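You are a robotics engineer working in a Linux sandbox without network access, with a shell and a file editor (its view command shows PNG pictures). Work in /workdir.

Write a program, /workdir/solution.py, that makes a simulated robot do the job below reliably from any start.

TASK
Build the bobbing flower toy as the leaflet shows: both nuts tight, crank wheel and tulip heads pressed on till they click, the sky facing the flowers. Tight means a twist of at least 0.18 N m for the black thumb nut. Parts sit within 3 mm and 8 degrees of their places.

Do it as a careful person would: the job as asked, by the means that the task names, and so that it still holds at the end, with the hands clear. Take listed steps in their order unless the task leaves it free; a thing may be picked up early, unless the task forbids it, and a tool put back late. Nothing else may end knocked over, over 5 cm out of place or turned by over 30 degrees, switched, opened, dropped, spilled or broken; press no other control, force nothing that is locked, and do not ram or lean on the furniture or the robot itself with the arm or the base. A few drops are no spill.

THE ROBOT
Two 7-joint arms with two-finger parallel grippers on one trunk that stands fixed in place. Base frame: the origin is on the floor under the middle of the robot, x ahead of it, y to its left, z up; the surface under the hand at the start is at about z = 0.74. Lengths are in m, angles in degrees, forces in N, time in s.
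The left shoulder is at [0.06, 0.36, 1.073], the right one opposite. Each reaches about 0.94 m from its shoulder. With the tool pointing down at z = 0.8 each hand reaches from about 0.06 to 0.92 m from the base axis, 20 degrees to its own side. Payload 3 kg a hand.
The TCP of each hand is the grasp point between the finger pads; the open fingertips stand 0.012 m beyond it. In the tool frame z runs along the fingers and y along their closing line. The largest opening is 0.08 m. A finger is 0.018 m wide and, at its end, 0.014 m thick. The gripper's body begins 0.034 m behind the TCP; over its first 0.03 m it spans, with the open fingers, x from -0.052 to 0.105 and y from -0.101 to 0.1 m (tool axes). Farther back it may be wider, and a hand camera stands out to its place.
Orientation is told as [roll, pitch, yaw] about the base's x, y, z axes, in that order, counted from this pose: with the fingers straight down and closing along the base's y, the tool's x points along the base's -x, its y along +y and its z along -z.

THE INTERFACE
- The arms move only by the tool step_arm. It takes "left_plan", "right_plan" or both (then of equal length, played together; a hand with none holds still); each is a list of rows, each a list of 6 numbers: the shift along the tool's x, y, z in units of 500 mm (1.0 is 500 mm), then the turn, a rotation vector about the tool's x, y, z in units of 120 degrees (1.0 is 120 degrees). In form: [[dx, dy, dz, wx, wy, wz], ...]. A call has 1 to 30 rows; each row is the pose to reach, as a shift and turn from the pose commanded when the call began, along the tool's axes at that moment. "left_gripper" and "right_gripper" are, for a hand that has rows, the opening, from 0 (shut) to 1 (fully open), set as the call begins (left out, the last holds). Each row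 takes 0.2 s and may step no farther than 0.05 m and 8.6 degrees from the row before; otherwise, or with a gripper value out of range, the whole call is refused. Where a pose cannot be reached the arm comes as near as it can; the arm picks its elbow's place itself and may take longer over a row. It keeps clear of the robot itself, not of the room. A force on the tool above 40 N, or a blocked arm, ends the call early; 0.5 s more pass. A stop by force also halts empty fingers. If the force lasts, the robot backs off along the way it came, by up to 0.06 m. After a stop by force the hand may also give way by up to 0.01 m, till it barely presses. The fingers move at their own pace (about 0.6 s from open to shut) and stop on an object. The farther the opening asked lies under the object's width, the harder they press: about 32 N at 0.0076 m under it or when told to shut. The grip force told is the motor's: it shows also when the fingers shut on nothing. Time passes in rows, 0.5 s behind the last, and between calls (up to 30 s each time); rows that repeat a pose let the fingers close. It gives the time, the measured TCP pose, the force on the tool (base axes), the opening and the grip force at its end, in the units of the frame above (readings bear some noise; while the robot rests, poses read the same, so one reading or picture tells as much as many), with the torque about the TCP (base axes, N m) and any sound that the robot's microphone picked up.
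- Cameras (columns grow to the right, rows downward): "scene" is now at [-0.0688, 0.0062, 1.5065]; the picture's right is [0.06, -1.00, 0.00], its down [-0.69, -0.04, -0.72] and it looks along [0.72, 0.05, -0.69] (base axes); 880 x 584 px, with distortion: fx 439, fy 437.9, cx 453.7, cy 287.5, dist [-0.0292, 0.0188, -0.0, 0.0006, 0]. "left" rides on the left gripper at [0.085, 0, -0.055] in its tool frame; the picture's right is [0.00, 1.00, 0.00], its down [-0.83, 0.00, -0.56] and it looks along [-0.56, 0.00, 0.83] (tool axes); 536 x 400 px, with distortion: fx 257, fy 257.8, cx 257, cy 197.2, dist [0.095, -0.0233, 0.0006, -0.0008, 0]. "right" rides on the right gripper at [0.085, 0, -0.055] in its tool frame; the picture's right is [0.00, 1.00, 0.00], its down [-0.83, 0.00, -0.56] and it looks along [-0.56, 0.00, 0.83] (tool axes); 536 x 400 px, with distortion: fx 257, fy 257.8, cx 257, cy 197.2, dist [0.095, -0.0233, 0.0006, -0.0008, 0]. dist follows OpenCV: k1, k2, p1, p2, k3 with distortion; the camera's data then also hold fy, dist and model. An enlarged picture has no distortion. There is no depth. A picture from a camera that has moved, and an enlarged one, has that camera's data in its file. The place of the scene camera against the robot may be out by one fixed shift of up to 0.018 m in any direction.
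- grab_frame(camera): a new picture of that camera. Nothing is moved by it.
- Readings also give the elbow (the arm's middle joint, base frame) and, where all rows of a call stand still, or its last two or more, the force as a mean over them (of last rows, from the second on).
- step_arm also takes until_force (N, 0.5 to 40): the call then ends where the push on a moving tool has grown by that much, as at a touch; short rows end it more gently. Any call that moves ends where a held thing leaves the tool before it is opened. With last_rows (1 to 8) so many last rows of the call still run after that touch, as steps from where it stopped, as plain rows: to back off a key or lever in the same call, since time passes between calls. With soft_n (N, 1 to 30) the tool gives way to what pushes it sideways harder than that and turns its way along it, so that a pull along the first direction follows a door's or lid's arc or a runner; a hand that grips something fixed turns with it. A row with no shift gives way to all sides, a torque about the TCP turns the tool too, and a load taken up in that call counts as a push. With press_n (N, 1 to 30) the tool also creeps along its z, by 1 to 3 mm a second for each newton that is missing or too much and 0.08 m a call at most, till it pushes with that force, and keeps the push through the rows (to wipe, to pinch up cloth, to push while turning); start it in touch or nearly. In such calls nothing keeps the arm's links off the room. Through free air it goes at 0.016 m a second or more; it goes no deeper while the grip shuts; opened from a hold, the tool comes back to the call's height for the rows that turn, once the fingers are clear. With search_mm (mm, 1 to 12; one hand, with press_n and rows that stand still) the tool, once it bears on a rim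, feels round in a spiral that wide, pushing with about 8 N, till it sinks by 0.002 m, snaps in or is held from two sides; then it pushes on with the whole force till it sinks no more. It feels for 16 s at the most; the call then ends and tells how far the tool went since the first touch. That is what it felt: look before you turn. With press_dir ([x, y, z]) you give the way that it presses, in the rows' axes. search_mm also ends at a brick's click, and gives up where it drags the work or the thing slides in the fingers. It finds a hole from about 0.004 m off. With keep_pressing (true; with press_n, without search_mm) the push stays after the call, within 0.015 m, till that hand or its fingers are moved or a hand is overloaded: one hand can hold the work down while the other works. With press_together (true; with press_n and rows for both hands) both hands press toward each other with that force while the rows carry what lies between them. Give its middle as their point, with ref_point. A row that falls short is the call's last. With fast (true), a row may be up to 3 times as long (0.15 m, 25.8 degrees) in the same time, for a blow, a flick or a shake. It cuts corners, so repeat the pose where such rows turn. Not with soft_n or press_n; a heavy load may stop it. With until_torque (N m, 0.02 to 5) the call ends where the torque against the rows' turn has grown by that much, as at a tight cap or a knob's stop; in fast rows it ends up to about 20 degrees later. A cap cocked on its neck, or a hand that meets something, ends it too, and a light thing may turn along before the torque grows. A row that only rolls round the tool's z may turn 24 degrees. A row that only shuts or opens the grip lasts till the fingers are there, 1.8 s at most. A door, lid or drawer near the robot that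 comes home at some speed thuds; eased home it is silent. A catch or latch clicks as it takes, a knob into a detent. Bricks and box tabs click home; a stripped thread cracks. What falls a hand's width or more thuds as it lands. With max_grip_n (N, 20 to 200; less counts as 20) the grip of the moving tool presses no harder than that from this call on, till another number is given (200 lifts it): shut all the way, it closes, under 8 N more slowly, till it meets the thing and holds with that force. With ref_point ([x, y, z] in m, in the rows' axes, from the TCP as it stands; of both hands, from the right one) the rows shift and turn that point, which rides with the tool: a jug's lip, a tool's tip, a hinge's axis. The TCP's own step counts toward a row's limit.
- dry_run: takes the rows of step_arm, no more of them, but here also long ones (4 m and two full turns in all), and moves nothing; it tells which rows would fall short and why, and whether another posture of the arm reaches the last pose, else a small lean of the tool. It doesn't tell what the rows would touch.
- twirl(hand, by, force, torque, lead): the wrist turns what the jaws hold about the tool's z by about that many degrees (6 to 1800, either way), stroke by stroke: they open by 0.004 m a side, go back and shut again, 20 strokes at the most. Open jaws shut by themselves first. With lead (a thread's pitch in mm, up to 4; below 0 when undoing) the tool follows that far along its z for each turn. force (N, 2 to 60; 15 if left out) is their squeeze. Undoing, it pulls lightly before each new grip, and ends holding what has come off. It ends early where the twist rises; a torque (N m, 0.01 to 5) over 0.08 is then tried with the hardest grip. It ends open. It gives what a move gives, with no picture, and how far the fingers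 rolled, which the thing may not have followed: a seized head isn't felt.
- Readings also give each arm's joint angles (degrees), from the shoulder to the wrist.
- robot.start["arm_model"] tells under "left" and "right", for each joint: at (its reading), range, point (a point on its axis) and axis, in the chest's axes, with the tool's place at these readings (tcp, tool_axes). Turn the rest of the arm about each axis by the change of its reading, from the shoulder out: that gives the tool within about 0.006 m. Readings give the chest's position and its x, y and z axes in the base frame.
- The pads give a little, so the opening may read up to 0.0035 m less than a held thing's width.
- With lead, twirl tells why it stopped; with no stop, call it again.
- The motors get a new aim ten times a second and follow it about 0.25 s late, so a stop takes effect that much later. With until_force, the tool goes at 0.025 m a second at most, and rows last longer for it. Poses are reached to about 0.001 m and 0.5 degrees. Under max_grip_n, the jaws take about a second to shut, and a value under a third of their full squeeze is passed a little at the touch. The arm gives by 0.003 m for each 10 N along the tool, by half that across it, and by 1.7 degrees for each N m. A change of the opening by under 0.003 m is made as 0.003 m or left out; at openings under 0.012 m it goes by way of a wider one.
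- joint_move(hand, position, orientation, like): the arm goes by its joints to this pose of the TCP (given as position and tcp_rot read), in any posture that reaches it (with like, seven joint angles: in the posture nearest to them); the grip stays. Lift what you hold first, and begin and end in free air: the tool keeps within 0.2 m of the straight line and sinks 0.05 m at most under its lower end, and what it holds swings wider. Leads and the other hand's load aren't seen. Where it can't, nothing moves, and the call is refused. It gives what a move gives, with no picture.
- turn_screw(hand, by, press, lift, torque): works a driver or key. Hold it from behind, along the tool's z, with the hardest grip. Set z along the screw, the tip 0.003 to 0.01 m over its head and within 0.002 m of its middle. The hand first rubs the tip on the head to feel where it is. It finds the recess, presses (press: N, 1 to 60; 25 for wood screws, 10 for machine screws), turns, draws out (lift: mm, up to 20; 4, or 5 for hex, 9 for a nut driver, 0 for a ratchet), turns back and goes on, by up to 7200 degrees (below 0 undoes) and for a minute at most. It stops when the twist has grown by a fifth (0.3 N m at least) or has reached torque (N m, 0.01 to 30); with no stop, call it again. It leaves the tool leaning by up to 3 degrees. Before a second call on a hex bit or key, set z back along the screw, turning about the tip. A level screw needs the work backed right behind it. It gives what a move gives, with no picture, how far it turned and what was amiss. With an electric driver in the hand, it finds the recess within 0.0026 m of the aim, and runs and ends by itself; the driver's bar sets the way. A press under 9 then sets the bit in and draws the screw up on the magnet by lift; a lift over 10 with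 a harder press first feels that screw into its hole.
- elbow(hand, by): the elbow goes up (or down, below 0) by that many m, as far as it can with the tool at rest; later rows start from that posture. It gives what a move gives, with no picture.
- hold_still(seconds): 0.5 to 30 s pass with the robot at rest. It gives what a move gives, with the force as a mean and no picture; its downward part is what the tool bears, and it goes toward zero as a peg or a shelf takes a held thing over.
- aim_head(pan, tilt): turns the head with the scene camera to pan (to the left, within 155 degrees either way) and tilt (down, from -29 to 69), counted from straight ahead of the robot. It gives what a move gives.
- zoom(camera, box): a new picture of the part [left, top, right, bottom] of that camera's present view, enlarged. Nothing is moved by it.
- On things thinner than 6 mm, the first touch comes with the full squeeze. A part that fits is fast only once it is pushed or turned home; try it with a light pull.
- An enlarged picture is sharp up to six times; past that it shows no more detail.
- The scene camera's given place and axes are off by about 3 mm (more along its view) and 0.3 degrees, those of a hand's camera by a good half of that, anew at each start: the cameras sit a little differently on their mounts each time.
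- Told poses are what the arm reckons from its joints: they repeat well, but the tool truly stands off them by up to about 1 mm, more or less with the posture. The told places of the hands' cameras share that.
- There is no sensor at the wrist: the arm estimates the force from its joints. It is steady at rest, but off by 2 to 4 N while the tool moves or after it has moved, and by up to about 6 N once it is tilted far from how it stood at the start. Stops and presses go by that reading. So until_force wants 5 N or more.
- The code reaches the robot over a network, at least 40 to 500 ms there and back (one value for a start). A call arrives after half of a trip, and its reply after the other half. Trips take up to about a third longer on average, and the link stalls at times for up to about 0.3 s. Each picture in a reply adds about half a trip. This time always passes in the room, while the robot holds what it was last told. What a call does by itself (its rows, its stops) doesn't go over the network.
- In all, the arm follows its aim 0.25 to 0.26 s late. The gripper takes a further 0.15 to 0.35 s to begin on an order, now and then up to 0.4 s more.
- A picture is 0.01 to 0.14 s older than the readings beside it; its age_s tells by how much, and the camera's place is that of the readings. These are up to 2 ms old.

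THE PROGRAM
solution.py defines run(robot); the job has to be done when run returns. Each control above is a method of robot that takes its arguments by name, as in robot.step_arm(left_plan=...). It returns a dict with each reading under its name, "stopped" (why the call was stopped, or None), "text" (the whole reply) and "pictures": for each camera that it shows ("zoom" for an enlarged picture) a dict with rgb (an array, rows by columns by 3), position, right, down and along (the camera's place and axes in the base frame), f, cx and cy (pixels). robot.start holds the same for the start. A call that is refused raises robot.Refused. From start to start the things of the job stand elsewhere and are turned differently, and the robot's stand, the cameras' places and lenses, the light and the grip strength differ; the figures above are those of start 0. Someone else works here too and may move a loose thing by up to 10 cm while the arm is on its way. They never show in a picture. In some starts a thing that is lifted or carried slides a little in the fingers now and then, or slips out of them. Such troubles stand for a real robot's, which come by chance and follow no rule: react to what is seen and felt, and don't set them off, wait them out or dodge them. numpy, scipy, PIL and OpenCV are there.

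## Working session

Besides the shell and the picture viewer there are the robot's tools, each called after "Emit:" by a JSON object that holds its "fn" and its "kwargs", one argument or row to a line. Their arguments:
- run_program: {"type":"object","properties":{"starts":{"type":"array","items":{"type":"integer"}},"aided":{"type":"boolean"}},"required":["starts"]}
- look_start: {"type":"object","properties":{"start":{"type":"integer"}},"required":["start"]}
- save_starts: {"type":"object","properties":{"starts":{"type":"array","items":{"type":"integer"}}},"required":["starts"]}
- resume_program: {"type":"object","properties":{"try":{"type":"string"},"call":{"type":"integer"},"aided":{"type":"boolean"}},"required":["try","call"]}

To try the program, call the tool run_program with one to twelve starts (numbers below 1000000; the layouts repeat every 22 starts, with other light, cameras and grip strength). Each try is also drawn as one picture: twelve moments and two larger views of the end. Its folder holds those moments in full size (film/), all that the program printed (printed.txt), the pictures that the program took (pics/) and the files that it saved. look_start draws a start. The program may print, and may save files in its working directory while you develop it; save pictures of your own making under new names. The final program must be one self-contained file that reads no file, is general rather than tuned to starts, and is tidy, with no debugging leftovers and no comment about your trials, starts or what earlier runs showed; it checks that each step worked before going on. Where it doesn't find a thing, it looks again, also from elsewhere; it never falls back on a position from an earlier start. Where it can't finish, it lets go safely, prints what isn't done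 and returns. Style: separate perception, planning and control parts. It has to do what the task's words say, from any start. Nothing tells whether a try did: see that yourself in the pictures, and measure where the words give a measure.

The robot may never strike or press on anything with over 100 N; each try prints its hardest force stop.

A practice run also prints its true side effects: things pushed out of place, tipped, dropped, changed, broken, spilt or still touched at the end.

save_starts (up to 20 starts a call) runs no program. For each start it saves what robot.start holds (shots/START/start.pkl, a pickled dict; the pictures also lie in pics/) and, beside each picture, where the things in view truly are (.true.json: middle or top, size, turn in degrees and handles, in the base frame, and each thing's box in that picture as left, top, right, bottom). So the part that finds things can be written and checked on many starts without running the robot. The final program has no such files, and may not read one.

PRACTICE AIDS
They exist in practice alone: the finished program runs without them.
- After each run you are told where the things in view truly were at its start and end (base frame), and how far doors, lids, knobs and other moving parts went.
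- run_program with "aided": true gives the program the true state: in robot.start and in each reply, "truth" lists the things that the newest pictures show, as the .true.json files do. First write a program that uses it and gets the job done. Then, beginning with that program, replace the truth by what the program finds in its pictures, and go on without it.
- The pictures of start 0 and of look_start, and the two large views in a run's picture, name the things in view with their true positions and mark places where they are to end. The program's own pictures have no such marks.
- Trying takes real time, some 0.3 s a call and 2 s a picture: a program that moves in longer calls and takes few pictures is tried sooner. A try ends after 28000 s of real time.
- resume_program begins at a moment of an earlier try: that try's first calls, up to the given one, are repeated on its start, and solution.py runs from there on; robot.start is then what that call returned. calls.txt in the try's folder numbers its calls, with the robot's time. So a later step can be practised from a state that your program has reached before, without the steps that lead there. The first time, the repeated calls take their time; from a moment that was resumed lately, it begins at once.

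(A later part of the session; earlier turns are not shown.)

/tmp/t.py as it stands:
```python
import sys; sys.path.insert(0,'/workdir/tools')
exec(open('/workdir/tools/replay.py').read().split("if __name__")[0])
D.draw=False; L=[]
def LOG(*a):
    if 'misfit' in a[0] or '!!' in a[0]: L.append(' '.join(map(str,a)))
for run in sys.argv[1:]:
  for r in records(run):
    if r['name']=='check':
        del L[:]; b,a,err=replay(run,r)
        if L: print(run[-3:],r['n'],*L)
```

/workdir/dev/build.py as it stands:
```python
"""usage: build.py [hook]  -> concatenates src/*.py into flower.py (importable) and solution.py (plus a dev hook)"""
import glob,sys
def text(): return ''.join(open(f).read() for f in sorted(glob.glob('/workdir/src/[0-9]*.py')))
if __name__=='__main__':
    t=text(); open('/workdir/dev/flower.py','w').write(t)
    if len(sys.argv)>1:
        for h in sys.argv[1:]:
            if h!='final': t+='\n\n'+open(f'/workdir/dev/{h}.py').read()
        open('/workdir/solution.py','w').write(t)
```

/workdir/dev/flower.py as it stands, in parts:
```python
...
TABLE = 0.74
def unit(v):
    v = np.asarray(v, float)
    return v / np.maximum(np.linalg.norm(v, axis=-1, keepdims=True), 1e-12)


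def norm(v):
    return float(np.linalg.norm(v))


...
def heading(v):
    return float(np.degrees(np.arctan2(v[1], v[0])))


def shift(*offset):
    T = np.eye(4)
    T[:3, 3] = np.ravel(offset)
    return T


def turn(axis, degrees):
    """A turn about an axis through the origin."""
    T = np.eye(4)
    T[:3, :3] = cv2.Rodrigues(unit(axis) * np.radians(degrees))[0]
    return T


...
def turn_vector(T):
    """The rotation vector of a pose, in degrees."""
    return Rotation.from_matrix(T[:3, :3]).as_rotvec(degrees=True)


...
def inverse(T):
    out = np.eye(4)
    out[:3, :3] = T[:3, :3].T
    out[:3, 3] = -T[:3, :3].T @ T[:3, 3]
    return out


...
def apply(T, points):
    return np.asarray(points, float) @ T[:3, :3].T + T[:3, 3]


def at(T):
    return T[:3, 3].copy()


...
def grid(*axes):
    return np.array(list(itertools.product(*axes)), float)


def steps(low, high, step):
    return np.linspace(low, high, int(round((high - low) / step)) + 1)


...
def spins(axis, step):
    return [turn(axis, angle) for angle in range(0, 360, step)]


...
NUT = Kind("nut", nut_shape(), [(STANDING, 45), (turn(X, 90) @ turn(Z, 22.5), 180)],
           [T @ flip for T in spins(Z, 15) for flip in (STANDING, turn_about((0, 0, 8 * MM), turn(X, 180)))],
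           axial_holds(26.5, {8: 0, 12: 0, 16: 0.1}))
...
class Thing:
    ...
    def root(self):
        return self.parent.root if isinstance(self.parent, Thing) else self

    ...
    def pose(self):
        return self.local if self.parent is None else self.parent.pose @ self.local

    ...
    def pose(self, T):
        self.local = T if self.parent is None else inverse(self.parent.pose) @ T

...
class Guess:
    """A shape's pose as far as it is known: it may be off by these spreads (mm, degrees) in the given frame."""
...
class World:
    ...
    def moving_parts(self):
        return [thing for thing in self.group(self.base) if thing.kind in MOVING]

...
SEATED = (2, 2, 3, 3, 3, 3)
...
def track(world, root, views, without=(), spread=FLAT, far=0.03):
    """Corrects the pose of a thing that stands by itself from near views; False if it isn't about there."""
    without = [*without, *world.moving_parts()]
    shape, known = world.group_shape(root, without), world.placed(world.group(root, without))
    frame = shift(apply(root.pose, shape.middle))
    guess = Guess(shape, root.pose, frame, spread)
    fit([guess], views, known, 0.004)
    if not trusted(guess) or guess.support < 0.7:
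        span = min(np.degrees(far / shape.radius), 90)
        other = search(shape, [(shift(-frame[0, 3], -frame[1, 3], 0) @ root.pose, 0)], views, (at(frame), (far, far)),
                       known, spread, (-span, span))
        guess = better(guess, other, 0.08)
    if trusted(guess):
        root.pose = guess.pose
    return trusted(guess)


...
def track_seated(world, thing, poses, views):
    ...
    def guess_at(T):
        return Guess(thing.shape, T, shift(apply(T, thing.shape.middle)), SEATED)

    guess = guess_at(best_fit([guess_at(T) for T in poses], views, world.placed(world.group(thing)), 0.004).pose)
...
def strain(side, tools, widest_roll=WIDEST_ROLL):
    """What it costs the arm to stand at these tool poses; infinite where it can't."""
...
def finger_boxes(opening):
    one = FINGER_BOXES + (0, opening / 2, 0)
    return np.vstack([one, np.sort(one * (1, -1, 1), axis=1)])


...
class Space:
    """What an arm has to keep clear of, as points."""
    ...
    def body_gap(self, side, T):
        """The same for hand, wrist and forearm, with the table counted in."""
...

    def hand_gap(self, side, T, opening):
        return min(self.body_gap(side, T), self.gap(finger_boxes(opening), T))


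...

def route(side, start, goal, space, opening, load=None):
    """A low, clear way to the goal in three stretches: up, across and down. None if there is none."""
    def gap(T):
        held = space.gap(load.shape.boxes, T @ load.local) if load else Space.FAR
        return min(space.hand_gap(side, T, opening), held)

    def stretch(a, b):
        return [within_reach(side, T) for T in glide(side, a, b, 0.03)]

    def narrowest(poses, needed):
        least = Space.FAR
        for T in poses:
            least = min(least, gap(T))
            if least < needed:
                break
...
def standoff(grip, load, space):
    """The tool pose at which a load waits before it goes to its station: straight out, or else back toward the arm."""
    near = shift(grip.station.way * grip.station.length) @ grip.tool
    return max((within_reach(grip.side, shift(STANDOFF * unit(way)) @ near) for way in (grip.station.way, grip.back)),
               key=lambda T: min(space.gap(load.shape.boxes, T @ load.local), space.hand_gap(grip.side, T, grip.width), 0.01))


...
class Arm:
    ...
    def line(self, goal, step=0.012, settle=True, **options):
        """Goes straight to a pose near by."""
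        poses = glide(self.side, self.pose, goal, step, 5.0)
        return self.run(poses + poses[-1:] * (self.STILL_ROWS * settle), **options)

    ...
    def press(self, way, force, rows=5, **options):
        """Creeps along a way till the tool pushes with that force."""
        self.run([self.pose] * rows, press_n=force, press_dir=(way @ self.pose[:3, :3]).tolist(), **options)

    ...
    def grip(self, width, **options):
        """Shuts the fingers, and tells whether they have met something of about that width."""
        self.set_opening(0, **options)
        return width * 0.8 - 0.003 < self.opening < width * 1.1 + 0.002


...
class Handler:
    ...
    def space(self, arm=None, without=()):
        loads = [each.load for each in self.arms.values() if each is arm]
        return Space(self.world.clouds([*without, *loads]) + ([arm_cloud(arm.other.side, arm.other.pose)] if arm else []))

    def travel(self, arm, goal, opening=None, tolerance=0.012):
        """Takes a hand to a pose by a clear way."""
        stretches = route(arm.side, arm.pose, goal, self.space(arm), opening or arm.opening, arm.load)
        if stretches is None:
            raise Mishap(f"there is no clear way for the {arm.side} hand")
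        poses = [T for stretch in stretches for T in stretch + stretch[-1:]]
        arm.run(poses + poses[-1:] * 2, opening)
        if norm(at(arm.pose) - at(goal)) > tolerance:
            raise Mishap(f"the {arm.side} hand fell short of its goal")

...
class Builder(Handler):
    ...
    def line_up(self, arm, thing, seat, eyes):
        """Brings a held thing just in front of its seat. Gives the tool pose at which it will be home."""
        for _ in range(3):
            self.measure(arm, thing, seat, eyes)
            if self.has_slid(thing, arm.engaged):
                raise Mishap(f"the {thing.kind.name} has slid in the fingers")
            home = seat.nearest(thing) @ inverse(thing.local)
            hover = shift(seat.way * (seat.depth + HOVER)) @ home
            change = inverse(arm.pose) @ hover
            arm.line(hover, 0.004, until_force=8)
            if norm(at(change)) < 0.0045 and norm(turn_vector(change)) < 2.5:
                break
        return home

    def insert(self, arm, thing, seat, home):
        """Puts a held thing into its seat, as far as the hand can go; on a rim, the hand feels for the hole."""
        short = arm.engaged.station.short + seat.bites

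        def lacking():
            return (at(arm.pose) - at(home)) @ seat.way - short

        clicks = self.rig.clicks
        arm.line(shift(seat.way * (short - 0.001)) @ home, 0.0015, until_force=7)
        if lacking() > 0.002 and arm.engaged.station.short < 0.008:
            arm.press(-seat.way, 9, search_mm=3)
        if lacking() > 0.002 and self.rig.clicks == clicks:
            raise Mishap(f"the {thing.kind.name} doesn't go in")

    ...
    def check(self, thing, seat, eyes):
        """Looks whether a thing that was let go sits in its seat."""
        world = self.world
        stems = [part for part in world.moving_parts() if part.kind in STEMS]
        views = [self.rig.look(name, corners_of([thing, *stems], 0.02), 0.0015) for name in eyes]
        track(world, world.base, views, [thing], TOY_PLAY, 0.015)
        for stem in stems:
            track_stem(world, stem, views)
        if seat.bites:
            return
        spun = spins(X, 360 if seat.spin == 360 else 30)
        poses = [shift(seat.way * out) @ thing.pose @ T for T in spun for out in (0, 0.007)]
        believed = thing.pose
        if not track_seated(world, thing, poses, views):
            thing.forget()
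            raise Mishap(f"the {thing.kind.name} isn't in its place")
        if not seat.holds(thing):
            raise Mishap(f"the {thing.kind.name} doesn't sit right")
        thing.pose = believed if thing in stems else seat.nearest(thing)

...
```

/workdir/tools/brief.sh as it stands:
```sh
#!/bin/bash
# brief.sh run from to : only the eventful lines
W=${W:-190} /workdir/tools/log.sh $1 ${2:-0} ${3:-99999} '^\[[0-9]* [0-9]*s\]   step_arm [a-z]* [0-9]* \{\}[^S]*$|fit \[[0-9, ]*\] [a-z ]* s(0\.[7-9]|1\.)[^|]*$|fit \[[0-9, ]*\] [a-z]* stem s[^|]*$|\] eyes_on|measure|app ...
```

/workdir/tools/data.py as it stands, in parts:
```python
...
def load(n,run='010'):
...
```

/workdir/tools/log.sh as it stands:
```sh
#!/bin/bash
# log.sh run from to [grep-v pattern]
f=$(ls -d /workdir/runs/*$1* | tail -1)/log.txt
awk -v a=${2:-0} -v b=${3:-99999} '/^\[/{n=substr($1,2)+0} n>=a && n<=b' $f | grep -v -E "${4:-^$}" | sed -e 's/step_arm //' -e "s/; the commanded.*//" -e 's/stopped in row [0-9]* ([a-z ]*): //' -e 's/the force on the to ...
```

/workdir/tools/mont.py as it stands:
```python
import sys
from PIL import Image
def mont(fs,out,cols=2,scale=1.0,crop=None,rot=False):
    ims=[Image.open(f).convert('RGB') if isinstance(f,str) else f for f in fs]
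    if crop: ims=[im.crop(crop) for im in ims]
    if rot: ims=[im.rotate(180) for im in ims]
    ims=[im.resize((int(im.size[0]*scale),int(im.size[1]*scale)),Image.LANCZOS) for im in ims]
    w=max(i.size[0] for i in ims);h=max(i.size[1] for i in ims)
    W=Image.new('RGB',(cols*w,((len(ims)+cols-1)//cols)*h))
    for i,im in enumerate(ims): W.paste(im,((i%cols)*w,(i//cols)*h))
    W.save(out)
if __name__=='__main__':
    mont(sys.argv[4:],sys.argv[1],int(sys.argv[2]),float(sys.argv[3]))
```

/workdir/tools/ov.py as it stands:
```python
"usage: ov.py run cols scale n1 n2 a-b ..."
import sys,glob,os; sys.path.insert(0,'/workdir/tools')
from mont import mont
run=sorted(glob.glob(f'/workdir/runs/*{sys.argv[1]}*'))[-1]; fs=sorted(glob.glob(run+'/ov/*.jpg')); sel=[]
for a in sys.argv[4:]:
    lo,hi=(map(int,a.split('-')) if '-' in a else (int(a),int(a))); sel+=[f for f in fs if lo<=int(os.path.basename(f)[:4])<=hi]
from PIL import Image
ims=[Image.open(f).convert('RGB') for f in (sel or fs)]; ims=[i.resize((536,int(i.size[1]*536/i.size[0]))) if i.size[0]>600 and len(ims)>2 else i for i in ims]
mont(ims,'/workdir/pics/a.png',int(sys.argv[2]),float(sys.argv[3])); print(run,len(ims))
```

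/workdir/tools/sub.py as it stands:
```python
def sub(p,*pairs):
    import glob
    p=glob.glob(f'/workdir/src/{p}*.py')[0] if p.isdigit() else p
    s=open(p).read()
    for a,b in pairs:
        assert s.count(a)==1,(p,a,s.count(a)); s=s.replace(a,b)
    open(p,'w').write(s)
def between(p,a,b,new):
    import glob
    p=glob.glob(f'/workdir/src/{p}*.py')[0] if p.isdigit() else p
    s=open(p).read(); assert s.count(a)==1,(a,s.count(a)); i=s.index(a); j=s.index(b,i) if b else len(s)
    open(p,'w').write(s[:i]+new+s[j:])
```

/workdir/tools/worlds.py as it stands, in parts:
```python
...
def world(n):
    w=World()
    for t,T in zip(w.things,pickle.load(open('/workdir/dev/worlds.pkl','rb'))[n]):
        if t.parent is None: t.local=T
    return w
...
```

```bash
cd /workdir; tools/brief.sh 043_start203 520 600 | head -90
```

```text
[522] fit [522] leaf pair s0.29 n124 d[-0.2 0. -0.3 -0. -0.2 -1.3] {scene: [0.0, 0.4, 0.3]}
[522] fit [522] leaf pair s0.35 n101 d[-0.2 0.3 -0.4 -1.7 -0.2 -1.2] {scene: [0.5, 0.4, 0.4]}
[522] fit [522] leaf pair s0.34 n104 d[ -0.2 0. -0.3 0.1 -0.3 -13.3] {scene: [0.0, 0.4, 0.3]}
[522] straighten leaf pair
[523] fit [523] leaf pair s0.44 n103 d[-0.3 -0.5 1.6 -0.5 -0.2 11.5] {scene: [-1.1, 0.3, -1.6]}
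[523] fit [523] leaf pair s0.43 n102 d[-0.3 -0.5 1.6 -0.2 0.1 -1.6] {scene: [-1.1, 0.3, -1.5]}
[523] fit [523] leaf pair s0.35 n133 d[-0.3 -0.5 1.6 -0.1 0.2 13.2] {scene: [-1.2, 0.3, -1.5]}
[523] slide long stem
[523] grips_on long stem
[523] -> grips_on 
 pick left [746.6 42. 967.5] yaw -33 lean 12>-41 open 56 back [-9. 8. 54.] cost 0.0 in-part [ 0. -0. 152.]
 place left [746.6 42. 967.5] yaw -43 lean 13>-53 open 56 back [-7. 10. 54.] cost 0.0 in-part [ 0. 0. 152.] 0.2s
[529] fit [529] grp s0.40 n129 d[ 1.4 0.6 4.5 -2.1 -0.3 0. ] {}
[530] left 1 {left_gripper: 0.0} [744.7 41. 974.7] yaw -33 lean 13>-40 F [ 1.7 -0.5 -0.8] o 33.1 
[537] fit [537] leaf pair s0.27 n134 d[ 0.1 0.2 0.3 0.1 -0. -13.4] {scene: [-0.3, 0.2, -0.3]}
[537] fit [537] leaf pair s0.43 n107 d[ 0.1 0. 0.3 0.9 0.4 -4.1] {scene: [-0.1, 0.1, -0.3]}
[537] fit [537] leaf pair s0.25 n117 d[ 0.1 0.2 0.3 0.1 -0.1 1.9] {scene: [-0.3, 0.3, -0.3]}
[537] slide base
[537] install toadstool
[537] misfit toadstool out 14.7 beside 326.1 askew 0.1
 pick right [ 845.8 -159.5 793.5] yaw -107 lean 45>74 open 56 back [-11. -37. 39.] cost 0.3 in-part [ 0. 0. 34.]
 place right [695.5 130. 779.7] yaw -168 lean 45>12 open 56 back [-38. -8. 39.] cost 1.1 in-part [ 0. 0. 34.] 4.4s
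[544] right 1 {right_gripper: 0.0} [ 844.2 -159.1 792.9] yaw -107 lean 44>73 F [-2.2 -0.6 -0.9] o 32.0 
[545] carry
[551] -> eyes_on [right, left] 4.1s
[553] fit [552, 553] toadstool s0.65 n131 d[ 0.2 -0. -0.3 1.2 2.8 3.4] {left: [0.2, 1.0, -1.8]}
[553] fit [552, 553] grp s0.60 n215 d[ 0.4 0.7 0.1 0.2 -0.2 0.2] {left: [-0.4, -0.3, -0.1]}
[553] fit [552, 553] grp s0.58 n216 d[ 0.4 0.7 0.1 0.2 -0.2 1.8] {left: [-0.4, -0.2, -0.1]}
[553] fit [552, 553] grp s0.62 n212 d[-9.3 0.6 0.2 0.1 -0.1 -4.7] {left: [-0.3, 0.1, -0.2]}
[553] fit [552, 553] toadstool s0.77 n133 d[-0. -0. -0. -0.1 -0.1 0.7] | grp s0.63 n211 d[ 0.1 0.3 -0.2 0.1 -0.1 -0.1] {}
[556] fit [555, 556] toadstool s0.68 n120 d[ 0.4 -0.2 0.6 0.1 -0.7 0.6] {left: [0.2, 0.2, -1.0]}
[556] fit [555, 556] toadstool s0.56 n118 d[ 3.8 -0. 1. 0.2 -0.8 0.5] {left: [2.8, 0.1, 0.9]}
[556] fit [555, 556] toadstool s0.11 n139 d[-0.7 -0.1 2.2 -0. 0.7 -0. ] {left: [1.2, 0.3, -1.2]}
[556] fit [555, 556] toadstool s0.15 n122 d[-1. 0. -0.3 -0.3 1.1 -0. ] {left: [1.4, -0.5, -0.1]}
[556] fit [555, 556] toadstool s0.14 n139 d[ 1.5 0.3 -1.4 -0.6 3.2 -0.3] {left: [-0.3, 0.7, -0.9]}
[556] fit [555, 556] toadstool s0.66 n118 d[ 2.2 -0.3 0.9 0. -5.7 0.7] {left: [0.2, 0.4, -1.1]}
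[556] fit [555, 556] toadstool s0.53 n72 d[ 2.5 -0.1 4.1 0.6 -1.2 -0.4] {left: [3.0, 1.1, -2.9]}
[556] fit [555, 556] toadstool s0.19 n140 d[ 1. -0.5 -2. 1.8 -5.4 0.7] {left: [-3.5, 0.0, -0.4]}
[556] fit [555, 556] toadstool s0.37 n76 d[ 0.6 0. 0.3 0.8 12.9 -0.5] {left: [1.5, -0.7, 0.8]}
[556] fit [555, 556] toadstool s0.41 n82 d[2.4 0.1 0.4 0.3 0.5 0.4] {left: [1.3, -1.5, 0.5]}
[556] fit [555, 556] toadstool s0.59 n123 d[ 2.1 -0.3 1.5 0.4 4.4 0.3] {left: [2.1, 0.9, -0.2]}
[556] fit [555, 556] toadstool s0.58 n122 d[ 2.5 -0.2 1.5 0. -15.5 0.7] {left: [2.6, 1.1, 0.2]}
[556] fit [555, 556] toadstool s0.37 n125 d[ 1.6 0.1 0.1 0.5 -4.6 -0. ] {left: [0.5, -0.8, -0.3]}
[556] fit [555, 556] grp s0.68 n198 d[-0.5 -0.4 -0.2 -0. -0.1 -0.3] {left: [-0.1, 0.2, 0.4]}
[556] fit [555, 556] grp s0.67 n201 d[ 4.1 4.1 -0.8 -0.2 0. 1.3] {left: [-0.3, 0.6, 0.2]}
[556] fit [555, 556] toadstool s0.59 n121 d[-0.3 0. -0. -0. -0. 0.2] | grp s0.71 n200 d[-0.2 -0.3 -0.7 -0.1 0.1 -0.1] {left: [-0.1, 0.4, 0.1]}
[558] right 17 {until_force: 7} [696. 130.7 778.6] yaw -167 lean 43>9 F [-0.6 1.6 4.9] o 32.0 
[559] right 5 {press_n: 9, , search_mm: 3} [696.8 128.2 778.5] yaw -167 lean 43>9 F [-0.2 8.2 6.4] o 32.0 
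[559] !! insert the toadstool doesnt go in
[559] !! install the toadstool doesnt go in
[559] PRINT Trouble: the toadstool doesnt go in.
[559] recover
[560] right 12 {until_force: 15} [697.6 124. 807.6] yaw -167 lean 43>9 F [-1.8 0.6 -1.5] o 32.0 
[560] survey
[561] !! survey there is no clear way for the right hand
[561] !! recover there is no clear way for the right hand
[561] PRINT Trouble: there is no clear way for the right hand.
[561] recover
[561] survey
[561] !! survey there is no clear way for the right hand
[561] !! recover there is no clear way for the right hand
[561] PRINT Trouble: there is no clear way for the right hand.
[561] recover
[561] survey
[561] !! survey there is no clear way for the right hand
[561] !! recover there is no clear way for the right hand
[561] PRINT Trouble: there is no clear way for the right hand.
[561] recover
[561] survey
[561] !! survey there is no clear way for the right hand
[561] !! recover there is no clear way for the right hand
[561] PRINT Trouble: there is no clear way for the right hand.
[561] recover
[561] survey
[561] !! survey there is no clear way for the right hand
[561] !! recover there is no clear way for the right hand
[561] PRINT Trouble: there is no clear way for the right hand.
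[561] recover
[561] survey
[561] !! survey there is no clear way for the right hand
[561] !! recover there is no clear way for the right hand
[561] PRINT Trouble: there is no clear way for the right hand.
[561] recover
[561] survey
[561] !! survey there is no clear way for the right hand
[561] !! recover there is no clear way for the right hand
[561] PRINT Trouble: there is no clear way for the right hand.
[561] recover
[561] survey
[561] !! survey there is no clear way for the right hand
```

```bash
cd /workdir && W=200 tools/log.sh 043_start203 545 560 "fit" | head -30; python tools/ov.py 043_start203 3 1.0 548-557
```

```text
[545] right 6 {} [ 844.5 -159. 827.8] yaw -107 lean 44>73 F [-2.3 0. -1.9] o 32.0 
[545] carry
[546] right 26 {} [ 780.6 -54.9 1050.2] yaw 3 lean 39>51 F [-1.4 -0.4 -1.4] o 32.0 (J, [9, 30, 16, 92, 25, 27, -3]) 
[547] right 17 {} [ 715.3 51.2 1047.1] yaw 114 lean 40>26 F [ 0.2 -0.6 -0.7] o 32.0 (J, [21, 28, 11, 99, -27, 16, -61]) 
[548] right 23 {} [671.3 123.9 839.1] yaw -168 lean 45>12 F [-0.9 1. -1.5] o 32.0 (J, [40, 50, -5, 86, -79, 15, -80]) 
[550] right 7 {until_force: 8} [696.7 130.4 813. ] yaw -169 lean 44>13 F [-1. 0.3 -1.7] o 32.0 
[550] eyes_on right
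[551] left 24 {left_gripper: 1.0} [749. 329.1 883.3] yaw -105 lean 6>-105 F [ 0.6 -0.2 -0.9] o 79.9 (J, [-8, 38, 12, 92, -2, 52, -103]) 
[551] -> eyes_on [right, left] 4.1s
[551] measure right toadstool
[554] right 8 {until_force: 8} [696.4 130.3 796.6] yaw -167 lean 42>9 F [-0.9 1.6 -0.6] o 32.0 
[554] measure right toadstool
[557] right 4 {until_force: 8} [695.7 130.1 795.1] yaw -167 lean 43>9 F [ 0. 1.1 -1. ] o 32.0 
[557] insert right toadstool
[558] right 17 {until_force: 7} [696. 130.7 778.6] yaw -167 lean 43>9 F [-0.6 1.6 4.9] o 32.0 
[559] right 5 {press_n: 9, , search_mm: 3} [696.8 128.2 778.5] yaw -167 lean 43>9 F [-0.2 8.2 6.4] o 32.0 
[559] !! insert the toadstool doesnt go in
[559] !! install the toadstool doesnt go in
[559] PRINT Trouble: the toadstool doesnt go in.
[559] recover
[560] right 12 {until_force: 15} [697.6 124. 807.6] yaw -167 lean 43>9 F [-1.8 0.6 -1.5] o 32.0 
[560] survey
/workdir/runs/043_start203 5
```

View /workdir/pics/a.png

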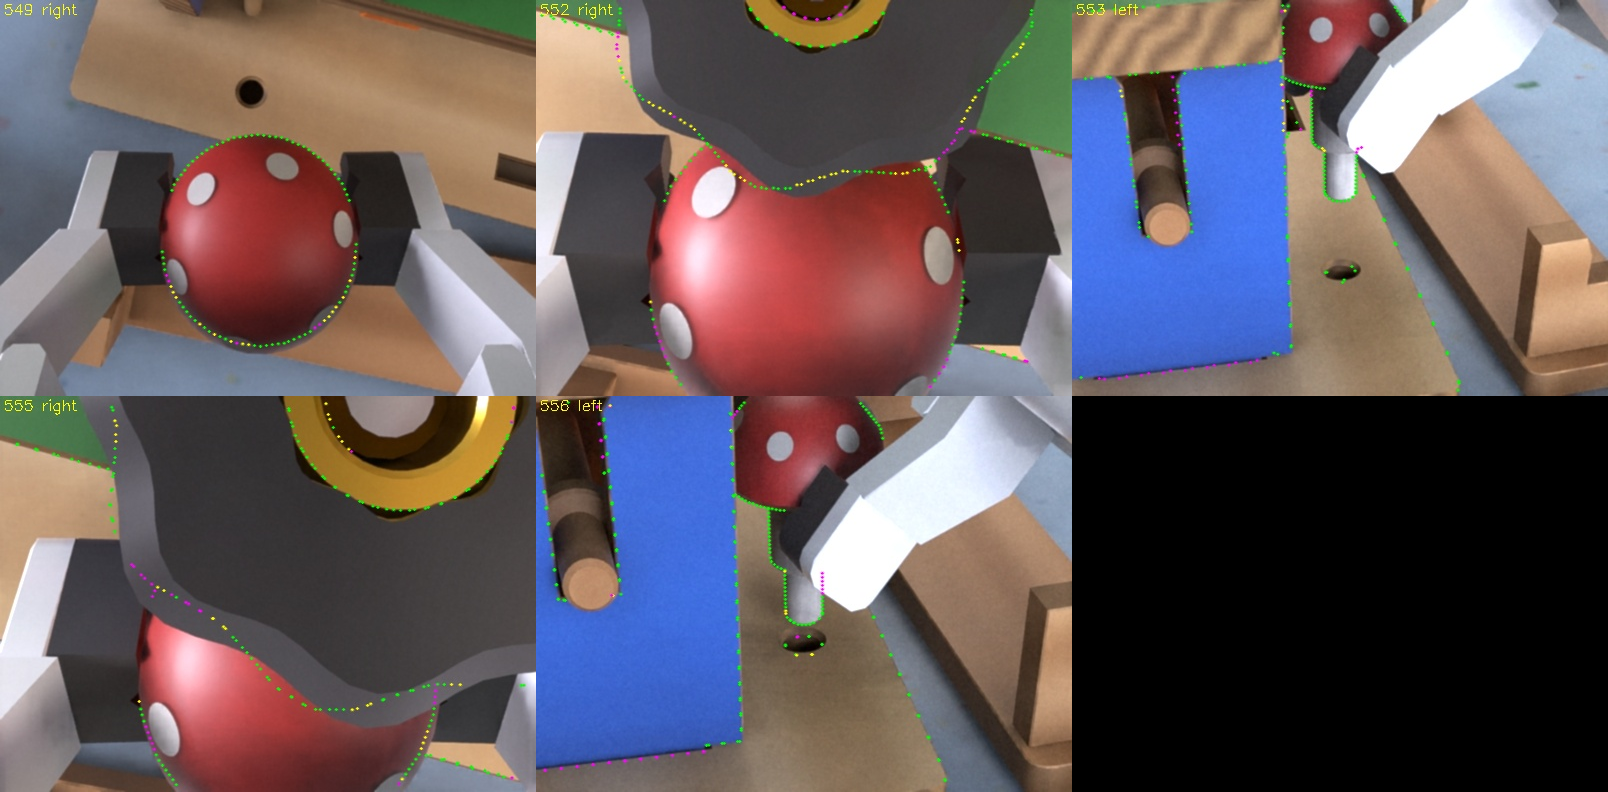

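```bash
cd /workdir && python - <<'EOF'
import sys; sys.path.insert(0,'tools')
from sub import *
sub('35',("""    without = [*without, *world.moving_parts()]
    shape, known""","""    without = [*without, *world.moving_parts()]
    if not root.kind.holds:
        root.pose = shift(*at(root.pose)[:2], TABLE) @ turn(Z, heading(root.pose[:3, 0]))
    shape, known"""))
sub('50',("""def route(side, start, goal, space, opening, load=None):
    \"\"\"A low, clear way to the goal in three stretches: up, across and down. None if there is none.\"\"\"
    def gap(T):
        held = space.gap(load.shape.boxes, T @ load.local) if load else Space.FAR
        return min(space.hand_gap(side, T, opening), held)

    def stretch""","""def way_out(side, start, space, opening, load):
    \"\"\"Where a hand at close quarters best backs off to, in a straight line.\"\"\"
    def room(way):
        gaps = [space.hand_gap(side, shift(way * length) @ start, opening, load) for length in steps(0.01, 0.05, 0.01)]
        return np.mean(gaps) + min(gaps) - 0.002 * way @ start[:3, 2]

    ways = [way for way in unit(grid((-1, 0, 1), (-1, 0, 1), (0.2, 1, 3))) if np.isfinite(strain(side, shift(way * 0.05) @ start))]
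    return shift(0.05 * max(ways, key=room, default=-start[:3, 2])) @ start


def route(side, start, goal, space, opening, load=None):
    \"\"\"A low, clear way to the goal in three stretches: up, across and down. None if there is none.\"\"\"
    def gap(T):
        return space.hand_gap(side, T, opening, load)

    def stretch"""),
("""    def hand_gap(self, side, T, opening):
        return min(self.body_gap(side, T), self.gap(finger_boxes(opening), T))
""","""    def hand_gap(self, side, T, opening, load=None):
        held = self.gap(load.shape.boxes, T @ load.local) if load else self.FAR
        return min(self.body_gap(side, T), self.gap(finger_boxes(opening), T), held)
"""),
("""key=lambda T: min(space.gap(load.shape.boxes, T @ load.local), space.hand_gap(grip.side, T, grip.width), 0.01))""",
"""key=lambda T: min(space.hand_gap(grip.side, T, grip.width, load), 0.01))"""))
sub('70',("""        stretches = route(arm.side, arm.pose, goal, self.space(arm), opening or arm.opening, arm.load)
        if stretches is None:
""","""        around = self.space(arm), opening or arm.opening, arm.load
        stretches = route(arm.side, arm.pose, goal, *around)
        if stretches is None and around[0].hand_gap(arm.side, arm.pose, *around[1:]) < 0.02:
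            arm.line(way_out(arm.side, arm.pose, around[0], arm.opening, arm.load), 0.005, until_force=12)
            stretches = route(arm.side, arm.pose, goal, *around)
        if stretches is None:
"""),
("""            change = inverse(arm.pose) @ hover
            arm.line(hover, 0.004, until_force=8)
            if norm(at(change)) < 0.0045 and norm(turn_vector(change)) < 2.5:
""","""            change = inverse(arm.pose) @ hover
            aside = norm(np.cross(at(hover) - at(arm.pose), seat.way))
            arm.line(hover, 0.004, until_force=8)
            if aside < 0.0035 and norm(turn_vector(change)) < 3:
"""),
("""        if lacking() > 0.002 and arm.engaged.station.short < 0.008:
            arm.press(-seat.way, 9, search_mm=3)
        if lacking() > 0.002 and self.rig.clicks == clicks:""","""        if lacking() > 0.003 and arm.engaged.station.short < 0.008:
            arm.press(-seat.way, 9, search_mm=3)
        if lacking() > 0.003 and self.rig.clicks == clicks:"""),
("""        if seat.bites:
            return
        spun = spins(X, 360 if seat.spin == 360 else 30)
        poses = [shift(seat.way * out) @ thing.pose @ T for T in spun for out in (0, 0.007)]
""","""        if seat.bites and thing.kind is not NUT:
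            return
        spun = spins(Z, 15)[:3] if thing.kind is NUT else spins(X, 360 if seat.spin == 360 else 30)
        poses = [shift(seat.way * out) @ thing.pose @ T for T in spun for out in (0, 0.006)]
"""))
sub('35',("""        return Guess(thing.shape, T, shift(apply(T, thing.shape.middle)), SEATED)
""","""        return Guess(thing.shape, T, shift(apply(T, thing.shape.middle)), SEATED)
"""))
EOF
python dev/build.py dbg full res > /dev/null; sed -i "s/if r\['name'\]=='check':/if r['name']=='check' and 100<r['n']<230:/" /tmp/t.py;  export OMP_NUM_THREADS=1; (python /tmp/t.py 042_start201 042_start203 > /tmp/o1 & python /tmp/t.py 042_start202 > /tmp/o2; wait); cat /tmp/o1 /tmp/o2
```

```text
201 114   misfit deck out 0.1 beside 0.2 askew 0.6
201 169   misfit nut out -0.9 beside 0.6 askew 0.7
201 197   misfit nut out -0.1 beside 0.8 askew 0.9
203 113   misfit deck out 0.2 beside 0.5 askew 0.5
203 159   misfit nut out -0.9 beside 0.8 askew 0.3
203 187   misfit nut out -0.2 beside 0.5 askew 0.1
202 120   misfit camshaft out 0.2 beside 0.1 askew 0.2
202 140   misfit deck out 0.7 beside 0.5 askew 0.7
202 194   misfit nut out -0.7 beside 0.8 askew 0.3
202 222   misfit nut out 0.3 beside 1.2 askew 1.4
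```

Emit:
{"fn": "resume_program", "kwargs": {
  "try": "runs/042_start203",
  "call": 486
}}

```text
start 203: the program ran to its end; ended at 1822 s after 167 calls; force stops 0; side effects: none; picture: runs/044_start203/film.png
truly, at the start (base frame, m): crank toy base middle [0.814, 0.054, 0.798], turned -94.0 degrees; blue side wall middle [0.63, 0.381, 0.791], turned -98.0 degrees; blue side wall middle [0.621, 0.324, 0.791], turned -98.0 degrees; camshaft middle [0.677, 0.07, 0.773], turned 101.0 degrees; green deck middle [0.582, 0.08, 0.753], turned -83.0 degrees; medium green stem middle [0.84, -0.297, 0.809], turned -92.0 degrees; leaf pair middle [0.698, -0.141, 0.747], turned -107.0 degrees; long green stem middle [0.843, -0.205, 0.821], turned -92.0 degrees; leaf pair middle [0.659, -0.227, 0.747], turned -85.0 degrees; short green stem middle [0.841, -0.251, 0.798], turned -92.0 degrees; leaf pair middle [0.684, -0.363, 0.747], turned -34.0 degrees; red toadstool middle [0.844, -0.159, 0.784], turned -92.0 degrees; white fence middle [0.817, 0.333, 0.775], turned -88.0 degrees; sky board middle [0.88, 0.335, 0.852], turned -88.0 degrees; black thumb nut middle [0.592, -0.092, 0.748], turned -57.0 degrees; black thumb nut middle [0.617, -0.193, 0.748], turned -81.0 degrees
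truly, at the end (base frame, m): crank toy base middle [0.744, 0.055, 0.798], turned -91.0 degrees; blue side wall middle [0.744, 0.17, 0.789], turned -91.0 degrees; blue side wall middle [0.743, -0.06, 0.789], turned -90.0 degrees; camshaft middle [0.743, 0.049, 0.801], turned -1.0 degrees; green deck middle [0.744, 0.054, 0.845], turned -91.0 degrees; medium green stem middle [0.745, 0.105, 0.874], turned -88.0 degrees; leaf pair middle [0.748, 0.054, 0.931], turned -87.0 degrees; long green stem middle [0.746, 0.054, 0.895], turned -86.0 degrees; leaf pair middle [0.745, 0.001, 0.879], turned -85.0 degrees; short green stem middle [0.744, 0.002, 0.865], turned -85.0 degrees; leaf pair middle [0.745, 0.104, 0.899], turned 91.0 degrees; red toadstool middle [0.696, 0.14, 0.77], turned -151.0 degrees; white fence middle [0.693, 0.025, 0.773], turned -90.0 degrees; sky board middle [0.796, 0.054, 0.85], turned -91.0 degrees; black thumb nut middle [0.724, 0.147, 0.852], turned 9.0 degrees; black thumb nut middle [0.763, -0.038, 0.852], turned -141.0 degrees
[] 653 calls 279 s real 1822.1 s robot
```

```bash
cd /workdir; tools/brief.sh 044_start203 537 700 | grep -v "fit \[" | head -70
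```

```text
[543] right 1 {right_gripper: 0.0} [ 843.9 -159. 793.8] yaw -107 lean 45>73 F [-2.3 -0.5 -1.5] o 32.2 
[544] carry
[550] -> eyes_on [right, left] 3.2s
[557] right 17 {until_force: 7} [696.6 129.7 779.6] yaw -168 lean 44>12 F [-1. 2.5 5.1] o 32.2 
[561] misfit toadstool out 2.0 beside 0.2 askew 0.6
[562] === checkpoint i17 call 562
[562] slide sky rack
[562] grips_on sky rack
[562] -> grips_on 
 pick left [807.8 398. 790.9] yaw -31 lean 31>-32 open 35 back [-24. 15. 47.] cost 1.0 in-part [-65. -35. 51.]
 place left [776.8 387.6 791.1] yaw -20 lean 31>-21 open 35 back [-26. 10. 47.] cost 1.0 in-part [-65. -35. 51.] 0.3s
[570] left 1 {left_gripper: 0.0} [806.3 397. 791.3] yaw -30 lean 31>-31 F [-0.6 -0.8 -0.6] o 12.1 
[574] slide base
[574] grips_on base
[574] -> grips_on 
 pick right [732.4 -75.4 838. ] yaw 87 lean 15>87 open 78 back [ -1. -14. 53.] cost 0.0 in-part [118. -0. 98.]
 place right [ 737.4 -145.4 838. ] yaw 87 lean 15>87 open 78 back [ -1. -14. 53.] cost 0.0 in-part [118. 0. 98.] 0.7s
[582] right 1 {right_gripper: 0.0} [732.3 -76.2 837.9] yaw 87 lean 15>87 F [-1. 0.6 0.2] o 55.8 
[586] install fence
[586] misfit fence out 2.0 beside 393.4 askew 16.0
 pick left [805.5 259. 790.2] yaw -134 lean 45>46 open 35 back [-27. -28. 39.] cost 1.0 in-part [66. -9. 42.]
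 place left [ 679. -118.4 787.9] yaw -150 lean 45>30 open 26 back [-34. -19. 39.] cost 2.3 in-part [66. -9. 42.] 1.4s
[596] left 1 {left_gripper: 0.0} [805.3 259.4 789.5] yaw -134 lean 45>45 F [ 3.3 1.3 -1.6] o 11.9 
[597] carry
[603] -> eyes_on [left, right] 5.4s
[607] left 17 {until_force: 7} [ 678.8 -118.9 787.4] yaw -150 lean 45>30 F [ 1.4 0.8 -1.2] o 11.9 STOP touch
[611] misfit fence out 1.3 beside 0.2 askew 0.5
[613] === checkpoint i18 call 613
[613] slide base
[613] grips_on base
[613] -> grips_on 
 pick right [ 736.2 -143.1 837.7] yaw 87 lean 15>88 open 78 back [ -1. -14. 53.] cost 0.0 in-part [118. 0. 98.]
 place right [742.4 -63.3 837.7] yaw 90 lean 15>91 open 78 back [ 0. -15. 53.] cost 0.0 in-part [118. 0. 98.] 0.8s
[622] right 1 {right_gripper: 0.0} [ 736.3 -144.1 837.7] yaw 87 lean 15>88 F [-0.8 1.8 -0.2] o 55.8 
[626] install sky
[626] misfit sky out 0.5 beside 292.5 askew 13.6
 pick left [840.9 360. 937.6] yaw -78 lean 25>-72 open 66 back [-7. 22. 50.] cost 0.0 in-part [-25. 0. 191.]
 place left [796.6 78.1 941.6] yaw -91 lean 25>-91 open 13 back [ 0. 23. 50.] cost 1.3 in-part [-25. 0. 191.] 1.2s
[635] left 1 {left_gripper: 0.0} [842.5 360.4 938.9] yaw -79 lean 26>-74 F [ 0.4 -2. -1.5] o 5.8 
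[636] carry
[641] -> eyes_on [left, right] 4.4s
[645] left 14 {until_force: 7} [795.9 78.9 940.6] yaw -91 lean 26>-90 F [-1.1 -0.5 -1.5] o 5.8 
[649] misfit sky out 1.6 beside 2.4 askew 1.4
[651] === checkpoint i19 call 651
[653] END []
```

View /workdir/runs/044_start203/film.png

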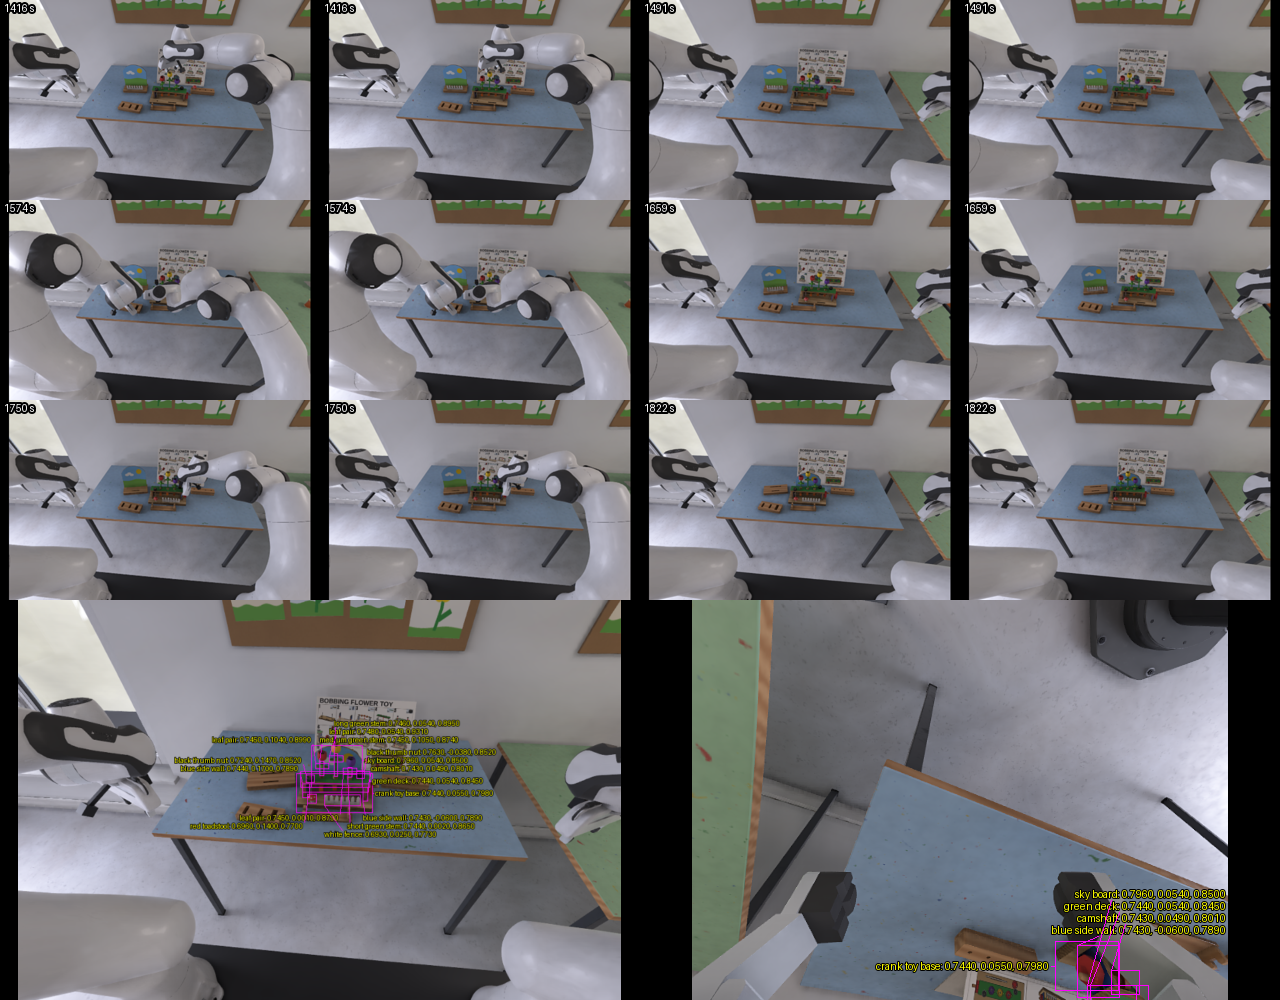

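```bash
cd /workdir && cp solution.py dev/solution_044.py; python tools/ov.py 044_start203 3 1.0 560-561 610-611 648-649; W=200 tools/log.sh 044_start203 559 561 | grep -v "stem\|grp s0.9" | tail -8; W=200 tools/log.sh 044_start203 649 649 | tail -5
```

```text
/workdir/runs/044_start203 6
[561] fit [560, 561] grp s0.00 n0 d[0. 0. 0. 0. 0. 0.] {}
[561] fit [560, 561] grp s0.00 n0 d[0. 0. 0. 0. 0. 0.] {}
[561] fit [560, 561] grp s0.00 n0 d[0. 0. 0. 0. 0. 0.] {}
[561] fit [560, 561] grp s0.87 n31 d[-0.1 0.3 1. 0.2 0.5 -0. ] {left: [-0.3, -0.1, -0.6]}
[561] fit [560, 561] toadstool s0.89 n215 d[-0.2 0.1 1.4 -0.5 -0. -1.2] {left: [0.0, 0.0, -0.7], right: [0.1, -0.1, 0.4]}
[561] fit [560, 561] toadstool s0.91 n217 d[-0.3 0.2 -3.6 -0.5 -0.2 1.2] {right: [0.0, -0.1, 0.7]}
[561] fit [560, 561] toadstool s0.92 n220 d[-0. -0.1 -0.3 -0.1 0.2 0.1] | grp s0.83 n188 d[-0.1 0.3 0.1 0. -0.1 0. ] {right: [0.1, -0.1, -0.4]}
[561] misfit toadstool out 2.0 beside 0.2 askew 0.6
[649] fit [648, 649] grp s0.83 n143 d[ 0.4 -0.3 -3.5 -1.5 1.4 0. ] {left: [0.2, -0.8, 0.4], right: [0.1, 1.2, 1.5]}
[649] fit [648, 649] sky s0.92 n160 d[-0.9 -1.7 2.3 -1.1 0.4 -0.1] {right: [0.3, 1.0, -0.6]}
[649] fit [648, 649] sky s0.89 n163 d[-0.2 -0.1 -3.6 -0.2 0. -0.1] {left: [0.2, -0.2, 0.4], right: [-0.1, 0.2, 0.5]}
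[649] fit [648, 649] sky s0.88 n157 d[-0.3 -0.4 -0.5 -0.3 0.1 -0.1] | grp s0.76 n176 d[0.2 0. 0.2 0. 0.1 0. ] {left: [0.1, -0.5, -0.2], right: [-0.1, 0.7, -0.4]}
[649] misfit sky out 1.6 beside 2.4 askew 1.4
```

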